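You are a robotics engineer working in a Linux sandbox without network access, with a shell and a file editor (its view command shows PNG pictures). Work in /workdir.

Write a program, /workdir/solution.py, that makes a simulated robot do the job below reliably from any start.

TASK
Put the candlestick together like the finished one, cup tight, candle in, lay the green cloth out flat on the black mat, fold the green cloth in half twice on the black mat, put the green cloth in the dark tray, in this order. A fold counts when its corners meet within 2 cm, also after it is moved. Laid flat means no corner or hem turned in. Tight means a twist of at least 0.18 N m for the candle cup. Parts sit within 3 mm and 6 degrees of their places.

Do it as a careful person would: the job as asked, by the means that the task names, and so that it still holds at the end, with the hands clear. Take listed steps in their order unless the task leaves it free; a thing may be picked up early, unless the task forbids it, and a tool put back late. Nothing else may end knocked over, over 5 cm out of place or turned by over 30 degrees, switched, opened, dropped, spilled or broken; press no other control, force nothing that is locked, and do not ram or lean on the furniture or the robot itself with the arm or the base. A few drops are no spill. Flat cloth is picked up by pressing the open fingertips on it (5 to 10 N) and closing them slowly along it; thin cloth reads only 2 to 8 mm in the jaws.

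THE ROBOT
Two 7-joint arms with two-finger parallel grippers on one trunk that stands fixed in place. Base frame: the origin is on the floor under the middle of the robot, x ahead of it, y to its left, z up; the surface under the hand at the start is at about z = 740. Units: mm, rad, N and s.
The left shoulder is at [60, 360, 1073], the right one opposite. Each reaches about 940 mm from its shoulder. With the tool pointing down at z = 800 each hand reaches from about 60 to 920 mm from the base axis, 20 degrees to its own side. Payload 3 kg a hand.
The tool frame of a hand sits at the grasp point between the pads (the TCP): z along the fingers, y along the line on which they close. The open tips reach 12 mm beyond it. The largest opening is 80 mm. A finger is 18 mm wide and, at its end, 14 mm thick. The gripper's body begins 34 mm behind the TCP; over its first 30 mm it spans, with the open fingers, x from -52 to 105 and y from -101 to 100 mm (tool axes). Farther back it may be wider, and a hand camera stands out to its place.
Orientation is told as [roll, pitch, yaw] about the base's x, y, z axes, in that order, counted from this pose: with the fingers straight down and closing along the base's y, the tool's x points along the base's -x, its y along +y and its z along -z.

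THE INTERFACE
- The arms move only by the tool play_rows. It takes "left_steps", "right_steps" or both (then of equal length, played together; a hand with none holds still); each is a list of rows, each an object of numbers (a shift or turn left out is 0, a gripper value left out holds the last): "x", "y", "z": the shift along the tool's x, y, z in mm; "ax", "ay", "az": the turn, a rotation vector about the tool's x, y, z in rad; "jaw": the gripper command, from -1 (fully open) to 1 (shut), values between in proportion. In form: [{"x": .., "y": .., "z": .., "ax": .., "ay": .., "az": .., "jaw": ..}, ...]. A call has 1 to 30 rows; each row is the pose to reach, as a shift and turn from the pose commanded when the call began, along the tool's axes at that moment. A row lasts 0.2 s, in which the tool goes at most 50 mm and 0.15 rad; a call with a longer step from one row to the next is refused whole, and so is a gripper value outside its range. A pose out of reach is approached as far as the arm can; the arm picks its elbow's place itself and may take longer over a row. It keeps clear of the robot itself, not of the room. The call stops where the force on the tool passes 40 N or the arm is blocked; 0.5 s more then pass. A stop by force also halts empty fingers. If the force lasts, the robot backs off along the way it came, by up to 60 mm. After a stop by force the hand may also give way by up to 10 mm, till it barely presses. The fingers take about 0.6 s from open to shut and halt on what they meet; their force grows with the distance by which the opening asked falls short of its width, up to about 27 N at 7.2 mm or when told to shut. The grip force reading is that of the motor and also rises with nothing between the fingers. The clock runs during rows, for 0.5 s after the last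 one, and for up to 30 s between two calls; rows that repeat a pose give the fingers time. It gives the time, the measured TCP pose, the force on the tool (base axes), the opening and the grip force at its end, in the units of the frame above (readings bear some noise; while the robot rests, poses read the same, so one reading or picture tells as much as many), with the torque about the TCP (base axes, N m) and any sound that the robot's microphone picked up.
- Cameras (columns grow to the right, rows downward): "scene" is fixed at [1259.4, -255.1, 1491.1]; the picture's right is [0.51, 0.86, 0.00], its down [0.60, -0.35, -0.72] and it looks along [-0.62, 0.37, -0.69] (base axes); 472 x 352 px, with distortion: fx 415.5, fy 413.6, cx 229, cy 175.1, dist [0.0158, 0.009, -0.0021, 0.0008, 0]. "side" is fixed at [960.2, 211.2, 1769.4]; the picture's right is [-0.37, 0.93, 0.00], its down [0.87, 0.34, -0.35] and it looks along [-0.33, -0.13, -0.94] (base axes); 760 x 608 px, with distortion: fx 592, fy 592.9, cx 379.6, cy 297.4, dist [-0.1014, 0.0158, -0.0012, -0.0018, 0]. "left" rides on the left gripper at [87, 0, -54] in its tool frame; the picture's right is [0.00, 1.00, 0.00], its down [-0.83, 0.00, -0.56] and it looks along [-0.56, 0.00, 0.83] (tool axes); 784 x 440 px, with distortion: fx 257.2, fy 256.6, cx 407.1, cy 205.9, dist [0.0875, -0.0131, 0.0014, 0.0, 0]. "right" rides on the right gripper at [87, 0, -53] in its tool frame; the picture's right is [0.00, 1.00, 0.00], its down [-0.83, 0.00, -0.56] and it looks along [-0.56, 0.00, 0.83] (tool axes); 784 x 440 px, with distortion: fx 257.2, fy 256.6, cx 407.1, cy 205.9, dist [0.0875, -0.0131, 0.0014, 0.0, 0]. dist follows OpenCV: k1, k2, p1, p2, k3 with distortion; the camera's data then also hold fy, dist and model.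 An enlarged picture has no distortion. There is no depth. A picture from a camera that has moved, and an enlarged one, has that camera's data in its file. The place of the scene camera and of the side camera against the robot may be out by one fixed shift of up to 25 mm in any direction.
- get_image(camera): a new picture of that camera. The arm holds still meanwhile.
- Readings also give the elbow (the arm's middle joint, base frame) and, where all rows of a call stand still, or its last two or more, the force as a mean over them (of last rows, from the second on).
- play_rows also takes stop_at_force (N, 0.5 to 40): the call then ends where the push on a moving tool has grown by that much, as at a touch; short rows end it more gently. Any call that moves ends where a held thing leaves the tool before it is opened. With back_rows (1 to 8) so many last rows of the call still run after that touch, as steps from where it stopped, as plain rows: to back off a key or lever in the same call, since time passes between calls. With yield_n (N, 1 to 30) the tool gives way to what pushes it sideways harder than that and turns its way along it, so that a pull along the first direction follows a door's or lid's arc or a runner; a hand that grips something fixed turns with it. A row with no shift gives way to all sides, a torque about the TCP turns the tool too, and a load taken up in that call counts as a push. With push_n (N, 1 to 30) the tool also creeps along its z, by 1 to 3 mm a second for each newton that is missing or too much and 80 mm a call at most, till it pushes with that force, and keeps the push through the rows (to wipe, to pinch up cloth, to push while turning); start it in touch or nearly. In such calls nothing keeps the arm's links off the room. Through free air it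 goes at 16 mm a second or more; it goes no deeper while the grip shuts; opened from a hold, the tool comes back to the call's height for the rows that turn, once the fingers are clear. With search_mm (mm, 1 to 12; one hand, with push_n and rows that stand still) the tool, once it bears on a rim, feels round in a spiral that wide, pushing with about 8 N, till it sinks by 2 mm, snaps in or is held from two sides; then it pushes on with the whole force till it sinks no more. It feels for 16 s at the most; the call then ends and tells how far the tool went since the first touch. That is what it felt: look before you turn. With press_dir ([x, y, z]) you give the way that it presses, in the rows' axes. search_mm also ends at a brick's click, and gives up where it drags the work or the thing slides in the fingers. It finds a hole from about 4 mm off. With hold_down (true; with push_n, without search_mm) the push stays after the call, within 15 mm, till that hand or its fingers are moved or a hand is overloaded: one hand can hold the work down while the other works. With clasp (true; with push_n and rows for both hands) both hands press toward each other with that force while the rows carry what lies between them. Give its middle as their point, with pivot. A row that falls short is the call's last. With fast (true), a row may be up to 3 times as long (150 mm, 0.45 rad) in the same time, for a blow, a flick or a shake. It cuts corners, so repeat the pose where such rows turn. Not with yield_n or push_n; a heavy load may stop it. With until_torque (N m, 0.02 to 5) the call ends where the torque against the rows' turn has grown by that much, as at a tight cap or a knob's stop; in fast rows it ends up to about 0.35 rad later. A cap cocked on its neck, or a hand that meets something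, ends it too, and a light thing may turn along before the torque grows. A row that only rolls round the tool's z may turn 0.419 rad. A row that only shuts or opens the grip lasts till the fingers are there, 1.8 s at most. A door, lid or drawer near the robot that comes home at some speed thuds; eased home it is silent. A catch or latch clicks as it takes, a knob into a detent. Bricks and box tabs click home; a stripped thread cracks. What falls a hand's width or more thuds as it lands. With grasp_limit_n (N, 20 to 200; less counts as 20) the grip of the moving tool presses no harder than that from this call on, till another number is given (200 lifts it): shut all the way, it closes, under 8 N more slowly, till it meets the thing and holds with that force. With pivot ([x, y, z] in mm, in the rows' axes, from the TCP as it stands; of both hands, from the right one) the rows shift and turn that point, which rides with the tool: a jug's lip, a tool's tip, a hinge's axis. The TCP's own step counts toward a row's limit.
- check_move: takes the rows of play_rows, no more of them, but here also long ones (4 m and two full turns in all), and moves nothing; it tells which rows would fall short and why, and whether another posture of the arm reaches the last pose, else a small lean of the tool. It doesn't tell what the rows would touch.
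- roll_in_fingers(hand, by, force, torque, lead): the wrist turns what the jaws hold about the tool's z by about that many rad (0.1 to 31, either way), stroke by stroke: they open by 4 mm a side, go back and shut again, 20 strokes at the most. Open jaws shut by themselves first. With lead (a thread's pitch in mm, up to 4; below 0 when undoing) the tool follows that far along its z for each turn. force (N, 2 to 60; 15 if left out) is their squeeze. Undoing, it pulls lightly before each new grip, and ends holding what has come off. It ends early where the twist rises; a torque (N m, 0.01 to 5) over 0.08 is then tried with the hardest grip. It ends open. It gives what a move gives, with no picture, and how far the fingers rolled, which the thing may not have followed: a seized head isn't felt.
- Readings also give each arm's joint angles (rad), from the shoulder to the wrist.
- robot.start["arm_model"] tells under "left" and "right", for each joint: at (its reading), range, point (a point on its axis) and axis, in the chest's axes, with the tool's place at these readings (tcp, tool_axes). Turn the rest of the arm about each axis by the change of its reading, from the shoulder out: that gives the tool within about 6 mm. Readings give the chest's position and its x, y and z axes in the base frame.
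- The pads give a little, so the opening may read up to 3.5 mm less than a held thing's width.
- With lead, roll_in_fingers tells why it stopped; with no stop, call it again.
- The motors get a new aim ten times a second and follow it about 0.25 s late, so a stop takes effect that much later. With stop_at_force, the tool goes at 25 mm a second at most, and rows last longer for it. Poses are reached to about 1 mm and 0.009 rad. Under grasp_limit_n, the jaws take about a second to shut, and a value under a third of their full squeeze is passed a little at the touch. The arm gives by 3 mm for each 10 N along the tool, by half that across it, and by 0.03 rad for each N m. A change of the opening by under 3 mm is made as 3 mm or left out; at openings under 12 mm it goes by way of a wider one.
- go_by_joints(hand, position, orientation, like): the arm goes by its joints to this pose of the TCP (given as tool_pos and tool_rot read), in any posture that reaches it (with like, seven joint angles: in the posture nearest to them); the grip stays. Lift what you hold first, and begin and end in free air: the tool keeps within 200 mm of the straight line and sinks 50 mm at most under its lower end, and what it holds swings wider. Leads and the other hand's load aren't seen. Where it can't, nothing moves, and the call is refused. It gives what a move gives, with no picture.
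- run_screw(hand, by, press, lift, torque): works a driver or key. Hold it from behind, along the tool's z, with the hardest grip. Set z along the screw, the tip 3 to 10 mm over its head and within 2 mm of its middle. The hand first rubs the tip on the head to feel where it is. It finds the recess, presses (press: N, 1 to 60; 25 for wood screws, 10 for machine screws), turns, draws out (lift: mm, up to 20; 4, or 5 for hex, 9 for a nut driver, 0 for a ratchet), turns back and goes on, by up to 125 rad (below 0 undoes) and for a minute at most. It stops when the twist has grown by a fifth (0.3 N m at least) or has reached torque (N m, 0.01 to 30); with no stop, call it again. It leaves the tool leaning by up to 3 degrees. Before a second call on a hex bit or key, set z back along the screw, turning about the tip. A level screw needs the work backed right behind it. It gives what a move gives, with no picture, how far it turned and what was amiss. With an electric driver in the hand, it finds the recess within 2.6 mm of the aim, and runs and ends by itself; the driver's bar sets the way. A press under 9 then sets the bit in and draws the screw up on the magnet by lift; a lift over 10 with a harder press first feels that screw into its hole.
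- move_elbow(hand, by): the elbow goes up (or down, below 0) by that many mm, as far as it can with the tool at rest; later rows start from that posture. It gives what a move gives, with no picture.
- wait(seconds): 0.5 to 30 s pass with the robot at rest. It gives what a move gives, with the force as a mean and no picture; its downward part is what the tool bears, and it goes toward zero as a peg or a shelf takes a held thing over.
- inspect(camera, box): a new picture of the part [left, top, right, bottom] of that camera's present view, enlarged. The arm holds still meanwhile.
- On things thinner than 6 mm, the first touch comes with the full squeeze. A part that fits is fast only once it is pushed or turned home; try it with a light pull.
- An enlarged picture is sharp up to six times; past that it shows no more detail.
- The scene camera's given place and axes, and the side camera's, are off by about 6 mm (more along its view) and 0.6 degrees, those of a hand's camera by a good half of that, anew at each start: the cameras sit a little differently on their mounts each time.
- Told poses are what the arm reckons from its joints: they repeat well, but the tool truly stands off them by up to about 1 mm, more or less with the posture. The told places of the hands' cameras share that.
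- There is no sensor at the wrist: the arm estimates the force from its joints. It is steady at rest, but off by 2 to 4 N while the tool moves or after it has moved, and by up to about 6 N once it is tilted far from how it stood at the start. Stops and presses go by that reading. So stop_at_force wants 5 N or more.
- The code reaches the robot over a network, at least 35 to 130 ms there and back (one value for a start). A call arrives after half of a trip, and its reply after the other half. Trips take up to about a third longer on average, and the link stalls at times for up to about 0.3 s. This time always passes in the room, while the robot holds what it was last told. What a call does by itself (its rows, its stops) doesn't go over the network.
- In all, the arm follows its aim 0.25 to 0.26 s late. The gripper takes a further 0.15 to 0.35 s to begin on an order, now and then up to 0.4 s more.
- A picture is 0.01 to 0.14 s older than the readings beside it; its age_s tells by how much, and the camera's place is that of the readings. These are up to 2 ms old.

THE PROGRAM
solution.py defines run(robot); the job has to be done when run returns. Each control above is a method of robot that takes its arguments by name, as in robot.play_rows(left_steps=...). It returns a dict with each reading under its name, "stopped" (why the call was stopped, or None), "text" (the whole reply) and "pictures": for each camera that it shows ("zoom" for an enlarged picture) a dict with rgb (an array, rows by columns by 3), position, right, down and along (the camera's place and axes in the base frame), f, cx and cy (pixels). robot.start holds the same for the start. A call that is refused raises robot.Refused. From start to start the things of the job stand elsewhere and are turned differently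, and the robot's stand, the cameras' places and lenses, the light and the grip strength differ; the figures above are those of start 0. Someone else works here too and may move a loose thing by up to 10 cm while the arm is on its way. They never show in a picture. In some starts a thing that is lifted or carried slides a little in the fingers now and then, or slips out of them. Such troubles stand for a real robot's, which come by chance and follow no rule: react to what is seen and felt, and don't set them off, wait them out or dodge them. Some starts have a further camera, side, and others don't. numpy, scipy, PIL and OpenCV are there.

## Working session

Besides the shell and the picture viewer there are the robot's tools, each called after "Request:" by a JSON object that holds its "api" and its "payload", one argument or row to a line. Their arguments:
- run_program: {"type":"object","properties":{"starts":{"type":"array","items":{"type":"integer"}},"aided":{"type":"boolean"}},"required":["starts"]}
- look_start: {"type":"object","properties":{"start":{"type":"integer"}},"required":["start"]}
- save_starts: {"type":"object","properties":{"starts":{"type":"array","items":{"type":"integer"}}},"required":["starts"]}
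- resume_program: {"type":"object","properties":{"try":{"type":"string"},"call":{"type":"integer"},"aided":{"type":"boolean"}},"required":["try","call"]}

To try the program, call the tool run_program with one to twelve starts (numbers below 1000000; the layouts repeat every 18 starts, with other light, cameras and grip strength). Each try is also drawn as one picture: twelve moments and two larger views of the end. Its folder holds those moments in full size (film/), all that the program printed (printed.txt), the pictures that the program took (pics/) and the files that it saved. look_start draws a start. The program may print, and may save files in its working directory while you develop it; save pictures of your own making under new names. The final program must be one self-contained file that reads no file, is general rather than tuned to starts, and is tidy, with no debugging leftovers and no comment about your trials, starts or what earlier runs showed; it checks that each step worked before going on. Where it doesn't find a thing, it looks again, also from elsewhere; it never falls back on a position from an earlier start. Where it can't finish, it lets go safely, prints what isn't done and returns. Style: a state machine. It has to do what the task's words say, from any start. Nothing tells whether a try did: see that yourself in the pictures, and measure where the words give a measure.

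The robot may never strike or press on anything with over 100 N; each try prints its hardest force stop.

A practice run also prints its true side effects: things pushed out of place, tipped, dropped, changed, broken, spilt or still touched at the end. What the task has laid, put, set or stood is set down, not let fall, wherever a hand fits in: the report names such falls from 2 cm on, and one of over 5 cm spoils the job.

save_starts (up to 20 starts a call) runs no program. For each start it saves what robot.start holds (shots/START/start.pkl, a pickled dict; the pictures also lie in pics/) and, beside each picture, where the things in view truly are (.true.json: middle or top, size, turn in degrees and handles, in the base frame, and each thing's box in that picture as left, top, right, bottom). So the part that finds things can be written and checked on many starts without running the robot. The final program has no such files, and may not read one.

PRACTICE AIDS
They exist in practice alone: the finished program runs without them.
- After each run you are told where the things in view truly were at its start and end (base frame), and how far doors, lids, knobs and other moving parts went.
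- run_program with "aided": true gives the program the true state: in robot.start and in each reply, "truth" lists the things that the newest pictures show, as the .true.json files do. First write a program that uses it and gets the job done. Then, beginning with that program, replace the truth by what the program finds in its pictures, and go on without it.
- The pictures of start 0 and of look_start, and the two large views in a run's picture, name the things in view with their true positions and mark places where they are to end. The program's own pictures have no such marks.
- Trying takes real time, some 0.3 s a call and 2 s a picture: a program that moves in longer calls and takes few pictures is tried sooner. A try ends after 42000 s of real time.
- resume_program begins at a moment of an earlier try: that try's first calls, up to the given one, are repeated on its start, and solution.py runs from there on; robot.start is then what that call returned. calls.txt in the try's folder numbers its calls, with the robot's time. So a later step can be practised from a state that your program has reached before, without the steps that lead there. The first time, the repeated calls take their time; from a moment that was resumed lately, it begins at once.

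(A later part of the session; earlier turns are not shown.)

```bash
cd /workdir; ls; wc -l src/*.py; ls dev tools
```

```text
dev
pics
runs
shots
solution.py
src
start0
tools
view
    42 src/00_head.py
   290 src/10_geometry.py
   189 src/20_arms.py
   291 src/30_table.py
   201 src/40_parts.py
   216 src/50_bench.py
   499 src/60_candlestick.py
   504 src/70_cloth.py
   213 src/90_job.py
  2445 total
dev:
bench1.py
cloth1.py
cloth2.py
cloth3.py
cloth4.py
cloth5.py
dbg.py
full.py
lib.py
pinch1.py
queue.json
r1.py
r2.py
r23.py
r24.py
r25.py
r3.py
r30.py
r31.py
r4.py
res.py
states.py
stick1.py
stick2.py

tools:
arch.py
build.py
cam.py
dry_cloth2.py
dry_cloth4.py
dry_cloth5.py
dry_grasps.py
dry_job.py
dry_res.py
dry_stick.py
f1.py
fake.py
fake2.py
fake3.py
grasps.py
head0.py
head1.py
hems.py
lg.py
meas.py
mont.py
off.py
peek.py
pick.py
pics.py
reach.py
sel.py
seq.py
snaps.py
states.py
sub.py
tops.py
truth.py
```

```bash
cd /workdir; cat src/70_cloth.py
```

```text
# ---------------------------------------------------------------------------------------------------------------
# The cloth
# ---------------------------------------------------------------------------------------------------------------

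@dataclass
class Grip:
    """Where a hand pinches: one fingertip on the cloth, the other just outside its edge."""
    pose: Pose
    inward: np.ndarray
    opening: float
    cost: float
    inset: float = 0.0  # along the hem, from the tip that it stands for


class ClothWork:
    """Spreads, folds and puts away the cloth, judging each step by a picture from above."""

    OPENING = 44.0
    OUTSIDE = 5.0  # from the outer fingertip to the cloth's edge
    INSET = 14.0  # from the middle of the fingers to the edge beside them
    CORNER_INSET = 38.0  # the same at the cloth's own corners, which keep a curl if they are pinched
    PRESS = 7.0
    TUCK = 48.0  # a pinch at an edge takes up this much of the cloth
    FOLD_OPENING = 46.0
    FOLD_INSET = 26.0  # nearer to the hem, the pinch may catch a slanting wrinkle
    APEX_INSET = 10.0  # the apex is the middle of the first fold, where all layers are joined
    ARCH_HEIGHT = 58.0
    ARCH_INSET = 110.0
    ARCH_OPENING = 40.0
    ARCH_LEANS = (0.1, 0.52)  # one behind the other, the hands have to lean apart
    INTO_TRAY = (((-45.0, -80.0), 62.0, 0.9), ((-50.0, -10.0), 62.0, 0.7), ((-15.0, 35.0), 55.0, 0.3),
                 ((40.0, 62.0), 42.0, 0.0))  # the apex's place, height and turn

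    def __init__(self, bench):
        self.bench, self.arms = bench, bench.arms
        self.let_go = []  # (place, corner likeness) of what the hands held last
        self.missed = []  # grips that closed on nothing
        self.areas = []
        self.turn_over = False  # whether the cloth has to be turned over before it is laid out again

    def seen_from(self, hand, middle, size=None):
        """The cloth in a picture from above a place, enlarged to a square of the given size; None if it does not show."""
        bench, z = self.bench, self.bench.mat_z + 4.0
        bench.park(*(other for other in HANDS if other != hand))
        bench.cruise(hand, bench.overhead(hand, middle - [15.0, 0.0], 400.0 if size else 470.0), width=80.0)
        view = self.arms.zoom(hand, at(middle, z) + size / 2 * SQUARE) if size else self.arms.look(hand)
        return Shape.seen_in(view, z, middle)

    def look(self, hand, middle, size):
        """The cloth from above: enlarged if it lies where it is expected, else wherever wider views show it."""
        shape = self.seen_from(hand, middle, size)
        if shape and shape.whole:
            return shape
        for hand, middle in ((hand, (middle + shape.centre) / 2 - [10.0, 0.0] if shape else middle),
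                             ("left", self.bench.tray.centre), ("right", self.bench.mat.centre - [100.0, 200.0])):
            if shape := self.seen_from(hand, middle):
                return shape
        raise Setback("the green cloth is not to be seen")

    # Pinching ----------------------------------------------------------------------------------------------------

    def grips_at(self, hand, middle, inward, opening):
        """The ways in which a hand can close along a direction at a place."""
        bench, grips = self.bench, []
        tips = middle + np.outer([-1, 1], inward) * (opening / 2 + 7.0)
        if not bench.grid.lookup(bench.top, tips, False).all():
            return grips
        ground = max(bench.spot(tip)[2] for tip in tips)
        for yaw in wrap(angle_of(inward) - math.pi / 2) + math.pi * np.arange(-2, 3):
            outward = way(yaw) * math.copysign(1.0, way(yaw) @ way(heading(hand, middle)))
            for tilt in np.arange(0.0, 0.55, 0.05):
                pose = Pose(at(middle, ground + TIP), yaw, tilt * outward)
                if yaw_allowed(hand, pose) and reach_left(hand, pose) > 5.0:
                    pose = bench.resting(pose, opening, ground)
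                    if all(bench.room_for(hand, pose, width) >= 5.0 for width in (opening, opening / 2, 0.0)):
                        again = sum(norm(old.pose.point - pose.point) < 35.0 and old.inward @ inward > 0.9
                                    for old in self.missed)
                        grips.append(Grip(pose, inward, opening, tilt + 0.5 * again))
                    break
        return grips

    def grips_on(self, hand, shape, tip):
        """Pinches at a tip.  They close along the threads, for a fold across them can leave a kink."""
        near = tip.point + self.INSET * math.sqrt(2) * tip.inward
        opening = self.OPENING + min(16.0, 8.0 * sum(norm(old.pose.point[:2] - near) < 50.0 for old in self.missed))
        inset = self.CORNER_INSET if tip.likeness > 0.45 else self.INSET
        grips = []
        for angle in shape.weave(near) + math.pi / 2 * np.arange(4):
            inward = way(angle)
            if inward @ tip.inward > 0.4:
                start = near + (inset - self.INSET) * left_of(inward) * math.copysign(1.0, left_of(inward) @ tip.inward)
                edge = next((d for d in range(1, 36) if not shape.covers(start - d * inward)), 36)
                middle = start + (opening / 2 - edge - self.OUTSIDE) * inward
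                if shape.covers(middle + (opening / 2 + 5.0) * inward):
                    grips += [dataclasses.replace(grip, inset=inset) for grip in self.grips_at(hand, middle, inward, opening)]
        return grips

    def approach(self, grips):
        """The way to the grips: one hand after the other at cruising height, then down together."""
        above = {hand: self.bench.aloft(hand, grip.pose.point, grip.pose.yaw) for hand, grip in grips.items()}
        down = {hand: [grip.pose.moved(UP * 80.0), grip.pose.moved(UP * 14.0)] for hand, grip in grips.items()}
        return above, down

    def can_reach(self, grips, then=()):
        above, down = self.approach(grips)
        arms, bench = self.arms, self.bench
        if len(grips) == 2:
            turned = bench.parking("left", above["left"].yaw)
            paths = {"left": [arms.aim["left"], turned, above["left"]], "right": [above["right"]] * 3}
        elif "left" in grips:
            paths = {"left": [arms.aim["left"], above["left"]], "right": [bench.parking("right")] * 2}
            down["right"] = [bench.parking("right")] * 2
        else:
            paths = {"right": [above["right"]]}
        return arms.can_follow({hand: path + down[hand] + [poses[hand] for poses in then]
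                                for hand, path in paths.items()})

    def pinch(self, grips, lift=25.0):
        if "right" not in grips:
            self.bench.park("right")
        self.go_to(grips)
        self.close_on(grips, lift)

    def go_to(self, grips):
        above, down = self.approach(grips)
        for hand in sorted(grips, reverse=True):
            self.bench.cruise(hand, above[hand], width=grips[hand].opening)
        if self.arms.follow(down) or self.arms.fell_short:
            raise Setback("the way down to the cloth was blocked")

    def close_on(self, grips, lift):
        """Press the open fingertips on the cloth, close them slowly along it and lift a little."""
        arms = self.arms
        arms.follow({hand: [grip.pose.moved(UP * 5.0)] for hand, grip in grips.items()}, step=10.0)
        shares = np.array([1.0, 1.0, 1.0, 1.0, 0.75, 0.5, 0.0])
        arms.play({hand: [arms.aim[hand]] * len(shares) for hand in grips},
                  {hand: shares * grip.opening for hand, grip in grips.items()}, push_n=self.PRESS, grasp_limit_n=200.0)
        arms.jaws(0.0, *grips)
        arms.follow({hand: [arms.aim[hand].moved(UP * lift)] for hand in grips}, step=13.0)
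        empty = [grip for hand, grip in grips.items() if not self.holds(hand)]
        if empty:
            self.missed += empty
            self.release(grips)
            raise Setback("the fingers closed on nothing")
        self.missed = []

    def holds(self, hand):
        return 0.4 < self.arms.width(hand) < 25.0

    def release(self, hands, z=None, hover=4.0, widest=56.0, stroke=None):
        """Set down what the hands hold, open them as far as there is room, maybe stroke away, and lift them off."""
        arms, bench = self.arms, self.bench
        z = bench.mat_z if z is None else z
        ends = {hand: bench.resting(arms.aim[hand], widest, z, hover) for hand in hands}
        opening = next((width for width in np.arange(widest, 16.0, -8.0)
                        if all(bench.room_for(hand, pose, width) >= 5.0 for hand, pose in ends.items())), 16.0)
        arms.follow({hand: [pose] for hand, pose in ends.items()}, step=12.0)
        arms.jaws(opening, *hands)
        for hand in hands if stroke is not None else ():
            end = self.reaching(hand, ends[hand].point + stroke, ends[hand].yaw)
            ends[hand] = end.at_height(max(end.point[2], bench.resting(end, opening, z, hover).point[2]))
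        arms.follow({hand: [end.moved(UP * up) for up in (0.0, 15.0, 55.0)] for hand, end in ends.items()}, step=15.0)
        bench.rise(*hands)

    def carry(self, paths, step=30.0):
        stopped = self.arms.follow(paths, step=step)
        if not all(self.holds(hand) for hand in paths):
            raise Setback("the cloth slipped out of the fingers")
        if stopped:
            stopped = self.arms.follow({hand: path[-1:] for hand, path in paths.items()}, step=step)
        astray = max(norm(self.arms.pose(hand).point - path[-1].point) for hand, path in paths.items())
        if stopped or astray > 20.0 or not all(self.holds(hand) for hand in paths):
            raise Setback("the hands were stopped while they carried the cloth")

    def reaching(self, hand, point, yaw):
        """The pose nearest to upright at a point, or as near to the point as the arm gets with the hand off the mat."""
        point = np.array(point, float)
        while (pose := within_reach(hand, point, yaw, most=0.95)) is None:
            point[0] -= 4.0
        return pose.at_height(max(point[2], self.bench.resting(pose, 0.0, self.bench.mat_z + 3.0).point[2]))

    # Spreading ---------------------------------------------------------------------------------------------------

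    def trail(self, hand):
        """Let the cloth hang from one hand, then draw it across the mat so that its lowest corner trails."""
        bench, here = self.bench, self.arms.aim[hand]
        ends = {"left": [(-175, -150), (65, 105)], "right": [(-165, 175), (25, -125)]}[hand]
        start, end = bench.mat.centre + np.array(ends, float)
        low, high = np.array(YAW_RANGE[hand]) + sorted((heading(hand, start), heading(hand, end)), reverse=True)
        yaw = float(np.clip(here.yaw, low, high))
        way_points = [at(here.point, bench.mat_z + 220.0), at(start, bench.mat_z + 400.0)]
        self.carry({hand: [self.reaching(hand, point, yaw) for point in way_points]}, 44.0)
        way_points = [at(start + 0.25 * (end - start), bench.mat_z + 340.0), at(end, bench.mat_z + 40.0)]
        self.carry({hand: [self.reaching(hand, point, yaw) for point in way_points]})
        self.release([hand], hover=10.0)
        return end

    def shake_out(self, shape, tips):
        """With one hand: from a true corner if one shows, else from the tip that hung lowest, else from the middle."""
        self.areas, self.turn_over = [], False
        origin = self.let_go[0][0] if self.let_go else shape.centre
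        reach = max((norm(tip.point - origin) for tip in tips), default=0.0)
        choices = [(grip.cost - 1.5 * max(tip.likeness - 0.4, 0) - norm(tip.point - origin) / reach
                    + (0.3 if hand == "right" else 0.0) + 0.02 * abs(grip.pose.yaw - self.arms.aim[hand].yaw),
                    hand, grip, tip) for tip in tips for hand in HANDS for grip in self.grips_on(hand, shape, tip)]
        free = self.bench.grid.lookup(self.bench.top & (self.bench.padded[2][1] < 0), shape.grid.xy, False)
        depth = ndimage.distance_transform_edt(shape.mask & free)
        middle = shape.grid.xy[np.unravel_index(np.argmax(depth), depth.shape)]
        choices += [(0.2 + grip.cost, hand, grip, Tip(middle, way(0.0), np.eye(2), 0.0)) for hand in HANDS for turn in (0, 1)
                    for grip in self.grips_at(hand, middle, way(shape.weave(middle) + turn * math.pi / 2), 64.0)]
        for _, hand, grip, tip in sorted(choices, key=lambda choice: choice[0])[:10]:
            if self.can_reach({hand: grip}):
                self.pinch({hand: grip})
                self.let_go = [(self.trail(hand), tip.likeness)]
                return
        raise Setback("no part of the cloth can be pinched")

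    def line(self, x, height, span, yaws):
        """Both hands side by side over the mat."""
        middle = self.bench.mat.centre[1] - 12.0 + max(0.0, span - 290.0) / 4
        poses = {hand: self.reaching(hand, (x, middle + side * span / 2, self.bench.mat_z + height), yaws[hand])
                 for hand, side in zip(HANDS, (1, -1))}
        x = min(pose.point[0] for pose in poses.values())
        return {hand: self.reaching(hand, (x, *pose.point[1:]), pose.yaw) for hand, pose in poses.items()}

    def carry_both(self, lines, step=30.0):
        self.carry({hand: [poses[hand] for poses in lines] for hand in HANDS}, step)

    def hanging(self, grips):
        """The yaws and the span with which both hands first hold up the cloth."""
        across = (grips["left"].pose.point - grips["right"].pose.point)[:2]
        turn = wrap(math.pi / 2 - angle_of(across))
        return {hand: grip.pose.yaw + turn for hand, grip in grips.items()}, norm(across) - 8.0

    def pair_up(self, shape, pairs):
        """Grips for both hands on the best pair of tips that they can take together; the pairs come with a cost."""
        options = functools.cache(lambda hand, k: self.grips_on(hand, shape, tips[k]))
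        tips = [tip for _, left, right in pairs for tip in (left, right)]
        number = {id(tip): k for k, tip in enumerate(tips)}
        choices = []
        for cost, left, right in sorted(pairs, key=lambda pair: pair[0])[:14]:
            across = unit(left.point - right.point)
            for both in itertools.product(options("left", number[id(left)]), options("right", number[id(right)])):
                askew = sum(0.01 * grip.inset * abs(grip.inward @ across) - 0.05 * side * grip.pose.axes[:2, 0] @ across
                            for grip, side in zip(both, (1, -1)))
                choices.append((cost + askew + both[0].cost + both[1].cost, dict(zip(HANDS, both)), (left, right)))
        asked = 0
        for _, grips, chosen in sorted(choices, key=lambda choice: choice[0]):
            yaws, span = self.hanging(grips)
            lines = [self.line(self.bench.mat.centre[0] + x, 330.0, span, yaws) for x in (-150.0, 60.0)]
            opening = max(grip.opening for grip in grips.values())
            if (all(yaw_allowed(hand, pose) for poses in lines for hand, pose in poses.items())
< truncated lines 253-263 >
...he hands apart till the cloth between them is taut.  Tells the span that leaves it just slack."""
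        arms = self.arms

        def span():
            return arms.pose("left").point[1] - arms.pose("right").point[1]

        before = span()
        for _ in range(2):
            stopped = arms.follow({hand: [pose] for hand, pose in self.line(x, 330.0, due + 78.0, yaws).items()},
                                  step=5.0, stop_at_force=5.0)
            if not all(self.holds(hand) for hand in HANDS):
                raise Setback("the cloth slipped out of the fingers")
            if not stopped or span() > min(before + 8.0, due - 10.0):
                break
        return span() - 6.0 * bool(stopped)

    @property
    def before_table(self):
        return self.bench.mat.corners()[:, 0].min() - 80.0

    def spread(self, grips, tips):
        """Hold the cloth up with both hands, stretch it and lay it down.

        Two corners of one hem are laid down toward the robot, which leaves the cloth flat.  Anything else is drawn
        in over the table's edge, which strokes out the corners that hang free and leaves them within reach."""
        arms, bench = self.arms, self.bench
        middle, out = bench.mat.centre[0], self.before_table
        self.pinch(grips)
        yaws, span = self.hanging(grips)
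        lifted = {hand: self.reaching(hand, at(grip.pose.point, bench.mat_z + 170.0), grip.pose.yaw)
                  for hand, grip in grips.items()}
        self.carry_both([lifted, self.line(middle - 100.0, 330.0, span, yaws)], 40.0)
        due = CLOTH_SIDE - sum(grip.inset for grip in grips.values())
        span = self.stretch(middle - 100.0, due, yaws)
        hem = min(tip.likeness for tip in tips) > 0.45 and abs(span - due) < 20.0
        self.turn_over = hem and not self.turn_over
        near = bench.mat.corners()[[0, 3], 0].max() + 14.0
        if self.turn_over:
            end = near + self.TUCK
            self.carry_both([self.line(end + 295.0, 290.0, span, yaws)], 30.0)
            stops = ((265, 245), (205, 205), (50, 62), (0, 24))
            self.carry_both([self.line(end + x, height, span, yaws) for x, height in stops], 35.0)
            self.release(HANDS, widest=40.0, hover=5.0, stroke=(-45.0, 0.0, 2.0))
        else:
            end = near + CLOTH_SIDE - self.TUCK + 22.0
            self.carry_both([self.line(out, 330.0, span, yaws)], 30.0)
            stops = ((out, 120), (out + 90, 80), (end - 40, 40), (end, 26))
            self.carry_both([self.line(x, height, span, yaws) for x, height in stops], 35.0)
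            self.release(HANDS, widest=32.0, hover=6.0, stroke=(45.0, 0.0, 2.0))
        self.let_go = [(arms.aim[hand].point[:2], tip.likeness) for hand, tip in zip(HANDS, tips)]

    def pairs(self, shape, tips):
        """Pairs of places to hold the cloth up by, with their costs: the best are the two ends of one hem."""
        def worth(tip):
            return max([tip.likeness] + [0.75 * was for place, was in self.let_go if norm(place - tip.point) < 70.0])

        def along_side(tip, other):
            return float((tip.sides @ unit(other.point - tip.point)).max() > 0.95) * min(1.0, worth(tip) + 0.3)

        couples = [(-worth(one) - worth(other), one, other) for one, other in itertools.combinations(tips, 2)]
        couples += [(-1.2 * tip.likeness, tip, end) for tip in tips if tip.likeness > 0.6 for end in shape.hem_ends(tip)]
        pairs = []
        for cost, one, other in couples:
            length = norm(one.point - other.point)
            cost += max(0.0, CLOTH_SIDE - length) / 250.0 + 0.8 * (length > CLOTH_SIDE + 35.0)
            cost -= 0.25 * (along_side(one, other) + along_side(other, one))
            for left, right in ((one, other), (other, one)):
                across = unit(left.point - right.point)
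                if length > 150.0 and across[1] > -0.25:
                    pairs.append((cost + 0.15 * (1 - across[1]), left, right))
        return pairs

    def open_further(self, shape):
        """One step toward a flat cloth.  A folded side hem would stay folded between two hands."""
        tips = shape.tips()
        share = shape.area / CLOTH_SIDE ** 2
        self.areas.append(share)
        stalled = len(self.areas) > 3 and max(self.areas[-3:]) < min(0.92, max(self.areas[:-3]) + 0.03)
        frame = Rectangle.around(shape.outline)
        side_folded = 0.7 < share < 0.92 and frame.size[1] < CLOTH_SIDE - 20.0 and shape.area > 0.92 * frame.size.prod()
        if share > 0.27 and not stalled and not side_folded:
            grips, chosen = self.pair_up(shape, self.pairs(shape, tips))
            if grips:
                return self.spread(grips, chosen)
        self.shake_out(shape, tips)

    def smooth(self, shape, corners, layers):
        """Stroke these corners outward with shut fingers and press them down, for they keep a curl otherwise."""
        arms, bench = self.arms, self.bench
        points = shape.meeting_points()[0][corners]
        for hand, side in (("right", -1), ("left", 1)):
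            mine = points[side * (points[:, 1] - bench.mat.centre[1] + 70.0) > 0]
            for number, corner in enumerate(mine):
                inward, ground = unit(shape.centre - corner), bench.spot(corner)[2]
                end = self.reaching(hand, at(corner + 14.0 * inward, ground + TIP), heading(hand, corner) - side * 3.0)
                end = bench.resting(end.moved(at(-TIP * end.lean, 0.0)), 0.0, ground, 3.0 + 2.0 * layers)
                start = end.moved(at(45.0 * inward, 0.0))
                if number == 0:
                    bench.park(*(other for other in HANDS if other != hand))
                    bench.cruise(hand, bench.aloft(hand, start.point, start.yaw), width=0.0)
                if min(bench.room_for(hand, pose, 0.0) for pose in (start, end)) >= 4.0:
                    if (arms.move(hand, start.moved(UP * 45.0)) or arms.move(hand, start, end, step=12.0)
                            or arms.play({hand: [arms.aim[hand]] * 4}, push_n=self.PRESS)):
                        raise Setback("the way to a corner of the cloth was blocked")
                    arms.move(hand, end.moved(UP * 45.0), step=25.0)

    def put_down(self):
        """After a setback: whatever the hands still hold is brought over the mat and laid down there."""
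        arms, bench = self.arms, self.bench
        holding = [hand for hand in HANDS if self.holds(hand)]
        if holding:
            middle = np.mean([arms.aim[hand].point for hand in holding], 0)
            settled = middle[2] < bench.mat_z + 75.0 and bench.mat.outside(middle[:2]) < -40.0
            if len(holding) == 1 and not settled:
                self.draw_back(*(hand for hand in HANDS if hand not in holding))
                self.let_go = [(self.trail(holding[0]), 0.0)]
                return
            for goal in () if settled else (middle[:2], bench.mat.centre - [70.0, 0.0]):
                shift = at(goal, bench.mat_z + 200.0) - np.mean([arms.aim[hand].point for hand in holding], 0)
                self.carry({hand: [arms.aim[hand].moved(shift)] for hand in holding})
            self.release(holding, hover=15.0, widest=32.0)
        self.draw_back(*HANDS)

    def draw_back(self, *hands):
        """Park empty hands; a low right hand may be under the left arm, so it first moves out to its side."""
        bench, here = self.bench, self.arms.aim["right"]
        if "right" in hands and here.point[2] < bench.mat_z + 100.0 and abs(here.point[1] - bench.mat.centre[1]) < 60.0:
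            self.arms.move("right", here.moved([-40.0, 0.0, 45.0]), here.moved([-60.0, -130.0, 150.0]))
        bench.park(*hands)

    # Folding -----------------------------------------------------------------------------------------------------

    def draw_in(self, yaws, places, end):
        """Lift the cloth so that it hangs free, and draw it straight in over the table's edge.

        A curve would drag the lower layer aside."""
        z, aim, out = self.bench.mat_z, self.arms.aim, self.before_table
        self.carry({hand: [self.reaching(hand, at(aim[hand].point, z + 185.0), aim[hand].yaw)] for hand in HANDS}, 25.0)
        for leg, step in ((((out, 185),), 30.0), (((out, 75), (out + 90, 55), (end, 30)), 20.0)):
            self.carry({hand: [self.reaching(hand, (x, places[hand], z + height), yaws[hand]) for x, height in leg]
                        for hand in HANDS}, step)

    def fold_first(self, shape):
        """Both hands take the middles of the side hems."""
        near_right, far_right, far_left, near_left = shape.corners()
        middles = {"left": (near_left + far_left) / 2, "right": (near_right + far_right) / 2}
        across = unit(middles["left"] - middles["right"])
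        options = []
        for hand, side in zip(HANDS, (1, -1)):
            edge = next(d for d in range(-25, 100) if shape.covers(middles[hand] - side * d * across))
            middle = middles[hand] - side * (edge + self.FOLD_INSET) * across
            options.append(sorted(self.grips_at(hand, middle, left_of(across), self.FOLD_OPENING),
                                  key=lambda grip: abs(grip.pose.yaw + side * math.pi / 2)))
        for both in itertools.product(*options):
            grips = dict(zip(HANDS, both))
            if self.can_reach(grips):
                self.pinch(grips)
                yaws, span = self.hanging(grips)
                x, y = self.bench.mat.centre - [22.0, 5.0]
                self.draw_in(yaws, {"left": y + span / 2 + 4.0, "right": y - span / 2 - 4.0}, x)
                return self.release(HANDS, hover=15.0, widest=32.0)
        raise Setback("the side hems cannot be pinched")

    def left_grip(self, middle, inward, opening):
        grips = self.grips_at("left", middle, inward, opening)
        for grip in sorted(grips, key=lambda grip: grip.cost + abs(grip.pose.yaw)):
            if self.can_reach({"left": grip}):
                return grip
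        raise Setback("the folded cloth cannot be pinched")

    def astride(self, middle, height, away, span=0.0, leans=ARCH_LEANS):
        """Both hands astride a line, the left one farther along it, with their cameras outward."""
        return {hand: Pose(at(middle + side * span / 2 * away, self.bench.mat_z + height),
                           angle_of(away) - math.pi * (side > 0), -side * lean * away)
                for hand, side, lean in zip(HANDS, (1, -1), leans)}

    def take_arch(self, apex, away):
        """On the strip's open side a pinch would raise the upper layer alone.  So the left hand lifts the apex till
        both layers arch, and the right hand, which waits low in front of the strip, nips the arch."""
        arms, bench = self.arms, self.bench
        waiting = self.astride(apex - 205.0 * away, 55.0, away)["right"]
        bench.park("left")
        bench.cruise("right", bench.aloft("right", waiting.point - [0.0, 150.0, 0.0], waiting.yaw), width=self.ARCH_OPENING)
        arms.move("right", waiting.moved([0.0, -110.0, 130.0]), waiting)
        place = apex - self.APEX_INSET * away
        grip = Grip(Pose(at(place, bench.mat_z + TIP), angle_of(away) - math.pi), left_of(away), self.FOLD_OPENING, 0.0)
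        self.go_to({"left": grip})
        self.close_on({"left": grip}, 12.0)
        self.carry({"left": [self.astride(place, self.ARCH_HEIGHT, away)["left"]]}, 12.0)
        ends = (bench.resting(self.astride(apex - (self.ARCH_INSET + more) * away, 0.0, away)["right"], 0.0, bench.mat_z, 3.0)
                for more in (0.0, 8.0, 16.0))
        end = next((end for end in ends if arms.can_follow({"right": [end.moved(UP * 38.0), end]})), None)
        if end is None or arms.move("right", end.moved(UP * 38.0), step=20.0) or arms.move("right", end, step=8.0):
            raise Setback("the way to the arch was blocked")
        self.nip("right", self.ARCH_OPENING)

    def nip(self, hand, opening):
        """Take a ridge that stands already, without rubbing on the upper layer."""
        shares = np.array([1.0, 0.66, 0.33, 0.0])
        self.arms.play({hand: [self.arms.aim[hand]] * len(shares)}, {hand: shares * opening})
        self.arms.jaws(0.0, hand)
        if not self.holds(hand):
            raise Setback("the fingers closed on nothing")

    def fold_second(self, shape):
        """Both hands hold the strip up by its middle, turn a quarter round and draw it in over the table's edge."""
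        arms, bench = self.arms, self.bench
        corners = np.array(shape.corners())
        middle, away = corners.mean(0), unit(corners[[1, 2]].sum(0) - corners[[0, 3]].sum(0))
        self.take_arch(middle + away * next(d for d in range(200) if not shape.covers(middle + d * away)), away)
        ridge = arms.aim["left"].point - arms.aim["right"].point
        middle, span = (arms.aim["right"].point + ridge / 2)[:2], norm(ridge) + 2.0
        level = np.array([0.0, self.ARCH_LEANS[1] - min(math.asin(ridge[2] / norm(ridge)), 0.3)])
        across, end = way(math.pi / 2), bench.mat.centre + [-10.0, 50.0]
        while reach_left("right", self.astride(end, 15.0, across, span, level)["right"]) < 8.0:
            end -= [1.0, 4.0]
        out = np.array([self.before_table, end[1]])
        self.carry_both([self.astride(middle, height, away, span) for height in (80.0, 180.0)], 20.0)
        turning = [self.astride(middle + share * (out - middle), 185.0, way(angle_of(away) * (1 - share) + share * math.pi / 2),
                                span, level + min(2.0 - 2.0 * share, 1.0) * (self.ARCH_LEANS - level))
                   for share in (0.25, 0.5, 0.75, 1.0)]
        self.carry_both(turning, 25.0)
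        stops = ((out, 75.0), (out + [90.0, 0.0], 55.0), (end, 32.0))
        self.carry_both([self.astride(place, height, across, span, level) for place, height in stops], 20.0)
        self.release(HANDS, hover=15.0, widest=32.0)

    def stow(self, shape):
        """The left hand takes the packet by its apex and draws it low over the rim; hanging, its layers would part."""
        bench, tray = self.bench, self.bench.tray
        free, _, apex, _ = shape.corners()
        inward, diagonal = unit(free - apex), unit(tray.axes.sum(0))
        grip = self.left_grip(apex + (self.OPENING / 2 - self.OUTSIDE) * inward, inward, self.OPENING)
        self.pinch({"left": grip}, 20.0)
        start, yaw = grip.pose.point[:2], grip.pose.yaw + wrap(angle_of(-diagonal) - angle_of(inward))
        stops = [(tray.place(place), height, turn) for place, height, turn in self.INTO_TRAY]
        if tray.outside(start) > 0.0:
            stops.insert(0, ((start + tray.place([-30.0, -110.0])) / 2, 50.0, 0.6))
        else:
            stops = stops[-1:]
        self.carry({"left": [self.reaching("left", at(place, bench.mat_z + height), yaw + turn)
                             for place, height, turn in stops]}, 15.0)
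        self.release(["left"], z=bench.table_z + TRAY_FLOOR, hover=16.0, widest=24.0, stroke=at(14.0 * diagonal, 10.0))
```

```bash
cd /workdir; sed -n 250,266p src/70_cloth.py; cat src/90_job.py; cat src/00_head.py
```

```text
            lines = [self.line(self.bench.mat.centre[0] + x, 330.0, span, yaws) for x in (-150.0, 60.0)]
            opening = max(grip.opening for grip in grips.values())
            if (all(yaw_allowed(hand, pose) for poses in lines for hand, pose in poses.items())
                    and gap_between_hands({hand: grip.pose for hand, grip in grips.items()}, opening) > 18.0
                    and gap_between_hands(lines[0], 0.0) > 18.0):
                if self.can_reach(grips, lines[:1]):
                    return grips, chosen
                asked += 1
                if asked > 10:
                    break
        return None, None

    def stretch(self, x, due, yaws):
        """Move the hands apart till the cloth between them is taut.  Tells the span that leaves it just slack."""
        arms = self.arms

        def span():
# ---------------------------------------------------------------------------------------------------------------
# The state machine
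# ---------------------------------------------------------------------------------------------------------------

class State(enum.IntEnum):
    SURVEY = enum.auto()
    STAND_FOOT = enum.auto()
    THREAD_PART = enum.auto()
    SET_ON_CUP = enum.auto()
    TIGHTEN_CUP = enum.auto()
    PUT_IN_CANDLE = enum.auto()
    JUDGE_CANDLESTICK = enum.auto()
    FIND_PARTS = enum.auto()  # after a setback with the candlestick
    JUDGE_OPEN_CLOTH = enum.auto()
    SPREAD = enum.auto()
    SMOOTH = enum.auto()
    FOLD_FIRST = enum.auto()
    JUDGE_STRIP = enum.auto()
    FOLD_SECOND = enum.auto()
    JUDGE_PACKET = enum.auto()
    STOW = enum.auto()
    UNFOLD = enum.auto()  # after a fold that is not good enough
    PUT_CLOTH_DOWN = enum.auto()  # after a setback with the cloth
    END = enum.auto()


class Job:
    """Each state is the method of its name: it does one step, checks it and tells the next state."""

    STEPS = ("put the candlestick together", "lay the green cloth out flat", "fold the green cloth twice",
             "put the green cloth in the dark tray")
    MOST_SETBACKS = 10  # in any one state
    TIME_LIMIT = 2600.0
    SIZES = ((292.0, 292.0), (150.0, 296.0), (152.0, 152.0))  # of the cloth's outline after no, one and two folds
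    SLACK = (11.0, 13.0, 14.0)  # by how much each may be off
    LOOSE_CORNERS = ([0, 1, 2, 3], [0, 3], [0])

    def __init__(self, robot):
        self.robot = robot
        self.bench = Bench(robot)
        self.stick = CandlestickWork(self.bench)
        self.cloth = ClothWork(self.bench)
        self.steps_done = 0
        self.setbacks = collections.Counter()
        self.shape = None  # the cloth as last seen
        self.folds = 0
        self.stowed = False
        self.smoothed = False
        self.near_misses = 0  # how often the cloth lay open but not quite flat

    def run(self):
        state = State.SURVEY
        while state is not State.END:
            if state in (State.SPREAD, State.UNFOLD, State.FIND_PARTS) and self.clock > self.TIME_LIMIT:
                break
            state = self.attempt(state)
        self.let_go()
        if self.steps_done < len(self.STEPS):
            print("Not done: " + "; ".join(self.STEPS[self.steps_done:]) + ".")

    @property
    def clock(self):
        return self.bench.arms.reading["clock"]

    def attempt(self, state):
        """Run a state.  A refused move, or a picture that makes no sense, counts as a setback too."""
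        try:
            return getattr(self, state.name.lower())()
        except (Setback, self.robot.Refused, ValueError, IndexError) as trouble:
            print(f"{state.name}: {trouble}")
            self.setbacks[state] += 1
            if self.setbacks[state] > self.MOST_SETBACKS:
                return State.END
            if state is State.SURVEY:
                return state
            return State.FIND_PARTS if state <= State.FIND_PARTS else State.PUT_CLOTH_DOWN

    def let_go(self):
        """Set down what is still held and take the hands clear."""
        if self.stick.held:
            self.attempt(State.FIND_PARTS)
        elif self.steps_done:
            self.attempt(State.PUT_CLOTH_DOWN)
        with contextlib.suppress(self.robot.Refused):
            self.bench.park(*HANDS)

    # The candlestick ---------------------------------------------------------------------------------------------

    def survey(self):
        stances = self.bench.survey(20.0 * self.setbacks[State.SURVEY] * way(2.4 * self.setbacks[State.SURVEY]))
        for part, stance in stances.items():
            self.stick.note(part, stance.place, stance.lean)
        return State.STAND_FOOT if len(stances) == len(PARTS) else State.FIND_PARTS

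    def next_on_candlestick(self):
        stick = self.stick
        if not stick.foot_stands_clear():
            return State.STAND_FOOT
        if PAN not in stick.stack:
            return State.THREAD_PART
        if CUP not in stick.stack:
            return State.SET_ON_CUP
        if not stick.tight:
            return State.TIGHTEN_CUP
        return State.JUDGE_CANDLESTICK if CANDLE in stick.stack else State.PUT_IN_CANDLE

    def stand_foot(self):
        self.stick.stand_foot()
        return self.next_on_candlestick()

    def thread_part(self):
        self.stick.thread(PARTS[1 + len(self.stick.stack)])
        return self.next_on_candlestick()

    def set_on_cup(self):
        self.stick.set_on_cup()
        return self.next_on_candlestick()

    def tighten_cup(self):
        self.stick.tighten_cup()
        return self.next_on_candlestick()

    def put_in_candle(self):
        self.stick.put_in_candle()
        return self.next_on_candlestick()

    def judge_candlestick(self):
        self.stick.check_candle()
        self.steps_done = 1
        return State.JUDGE_OPEN_CLOTH

    def find_parts(self):
        self.stick.put_back()
        self.stick.find()
        return self.next_on_candlestick()

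    # The cloth ---------------------------------------------------------------------------------------------------

    def judge_cloth(self):
        return (State.JUDGE_OPEN_CLOTH, State.JUDGE_STRIP, State.JUDGE_PACKET)[self.folds]

    def excess(self):
        """By how much the cloth's outline is farther off its due size than it may be."""
        return self.shape.misfit(self.SIZES[self.folds]) - self.SLACK[self.folds]

    def lies_on(self, ground, margin):
        return ground.outside(self.shape.outline).max() < margin

    def judge_open_cloth(self):
        self.shape = self.cloth.look("right", self.bench.mat.centre, 430.0)
        if self.excess() > 20.0 or not self.lies_on(self.bench.mat, 2.0):
            return State.SPREAD
        if self.excess() > -3.0 and not self.smoothed:
            return State.SMOOTH
        if self.excess() > min(1.5 * self.near_misses, 7.0):
            self.near_misses += 1
            return State.SPREAD
        self.steps_done = 2
        return State.FOLD_FIRST

    def spread(self):
        self.smoothed = False
        self.cloth.open_further(self.shape)
        return State.JUDGE_OPEN_CLOTH

    def smooth(self):
        self.smoothed = True
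        self.cloth.smooth(self.shape, self.LOOSE_CORNERS[self.folds], 2 ** self.folds)
        return self.judge_cloth()

    def fold_first(self):
        self.cloth.fold_first(self.shape)
        self.folds, self.smoothed = 1, False
        return State.JUDGE_STRIP

    def judge_strip(self):
        self.shape = self.cloth.look("left", self.bench.mat.centre + [-60.0, 0.0], 360.0)
        return State.FOLD_SECOND if self.excess() < 0.0 and self.lies_on(self.bench.mat, 2.0) else State.UNFOLD

    def fold_second(self):
        self.cloth.fold_second(self.shape)
        self.folds, self.smoothed = 2, False
        return State.JUDGE_PACKET

    def judge_packet(self):
        bench = self.bench
        self.shape = self.cloth.look("left", bench.tray.centre if self.stowed else bench.mat.centre + [-55.0, 20.0], 290.0)
        if self.excess() > 0.0:
            return State.UNFOLD
        if self.lies_on(bench.tray, -6.0):
            self.steps_done = 4
            return State.END
        self.steps_done = 3
        return State.STOW if self.lies_on(bench.mat, 2.0) else State.UNFOLD

    def stow(self):
        self.bench.check_tray()
        self.cloth.stow(self.shape)
        self.stowed, self.smoothed = True, False
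        return State.JUDGE_PACKET

    def unfold(self):
        self.steps_done, self.folds, self.stowed, self.smoothed = 1, 0, False, False
        self.cloth.shake_out(self.shape, [])
        return State.JUDGE_OPEN_CLOTH

    def put_cloth_down(self):
        self.cloth.put_down()
        return self.judge_cloth()


def run(robot):
    Job(robot).run()
"""Put a candlestick together, then spread, fold and put away a cloth.

Lengths are in mm, angles in rad, all in the robot's base frame.  The file holds, in this order: poses and
cameras, the arms, seeing the table, keeping clear of things, the candlestick, the cloth, and the state machine.
"""
import collections
import contextlib
import dataclasses
import enum
import functools
import itertools
import math
from dataclasses import dataclass

import cv2
import numpy as np
from scipy import ndimage
from scipy.optimize import least_squares, linear_sum_assignment
from scipy.spatial import ConvexHull, KDTree
from scipy.spatial.transform import Rotation
from scipy.stats import siegelslopes

HANDS = ("left", "right")
SHOULDER = {"left": np.array([60.0, 360.0, 1073.0]), "right": np.array([60.0, -360.0, 1073.0])}
YAW_RANGE = {"left": (-3.35, 1.80), "right": (-1.80, 3.35)}  # about the way from the shoulder to the hand
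ARM_SPAN = 719.0  # shoulder to wrist, stretched out
UPPER_ARM, FOREARM = 327.0, 393.0
WRIST_BACK, WRIST_ASIDE = 207.0, 88.0  # the wrist joint, from the TCP
TIP = 12.0  # the fingertips reach this far beyond the TCP
TABLE_GUESS = 740.0
MAT_THICKNESS = 2.0
TRAY_RIM, TRAY_FLOOR = 25.0, 5.0
CLOTH_SIDE, STRIPE_PITCH, STRIPE_WIDTH = 292.0, 48.7, 9.5
UP = np.array([0.0, 0.0, 1.0])
SQUARE = np.array([[-1.0, -1.0, 0.0], [1.0, -1.0, 0.0], [1.0, 1.0, 0.0], [-1.0, 1.0, 0.0]])
FINGERS_DOWN = np.diag([-1.0, 1.0, -1.0])


class Setback(Exception):
    """A step did not work; the state machine looks again and tries anew."""
```

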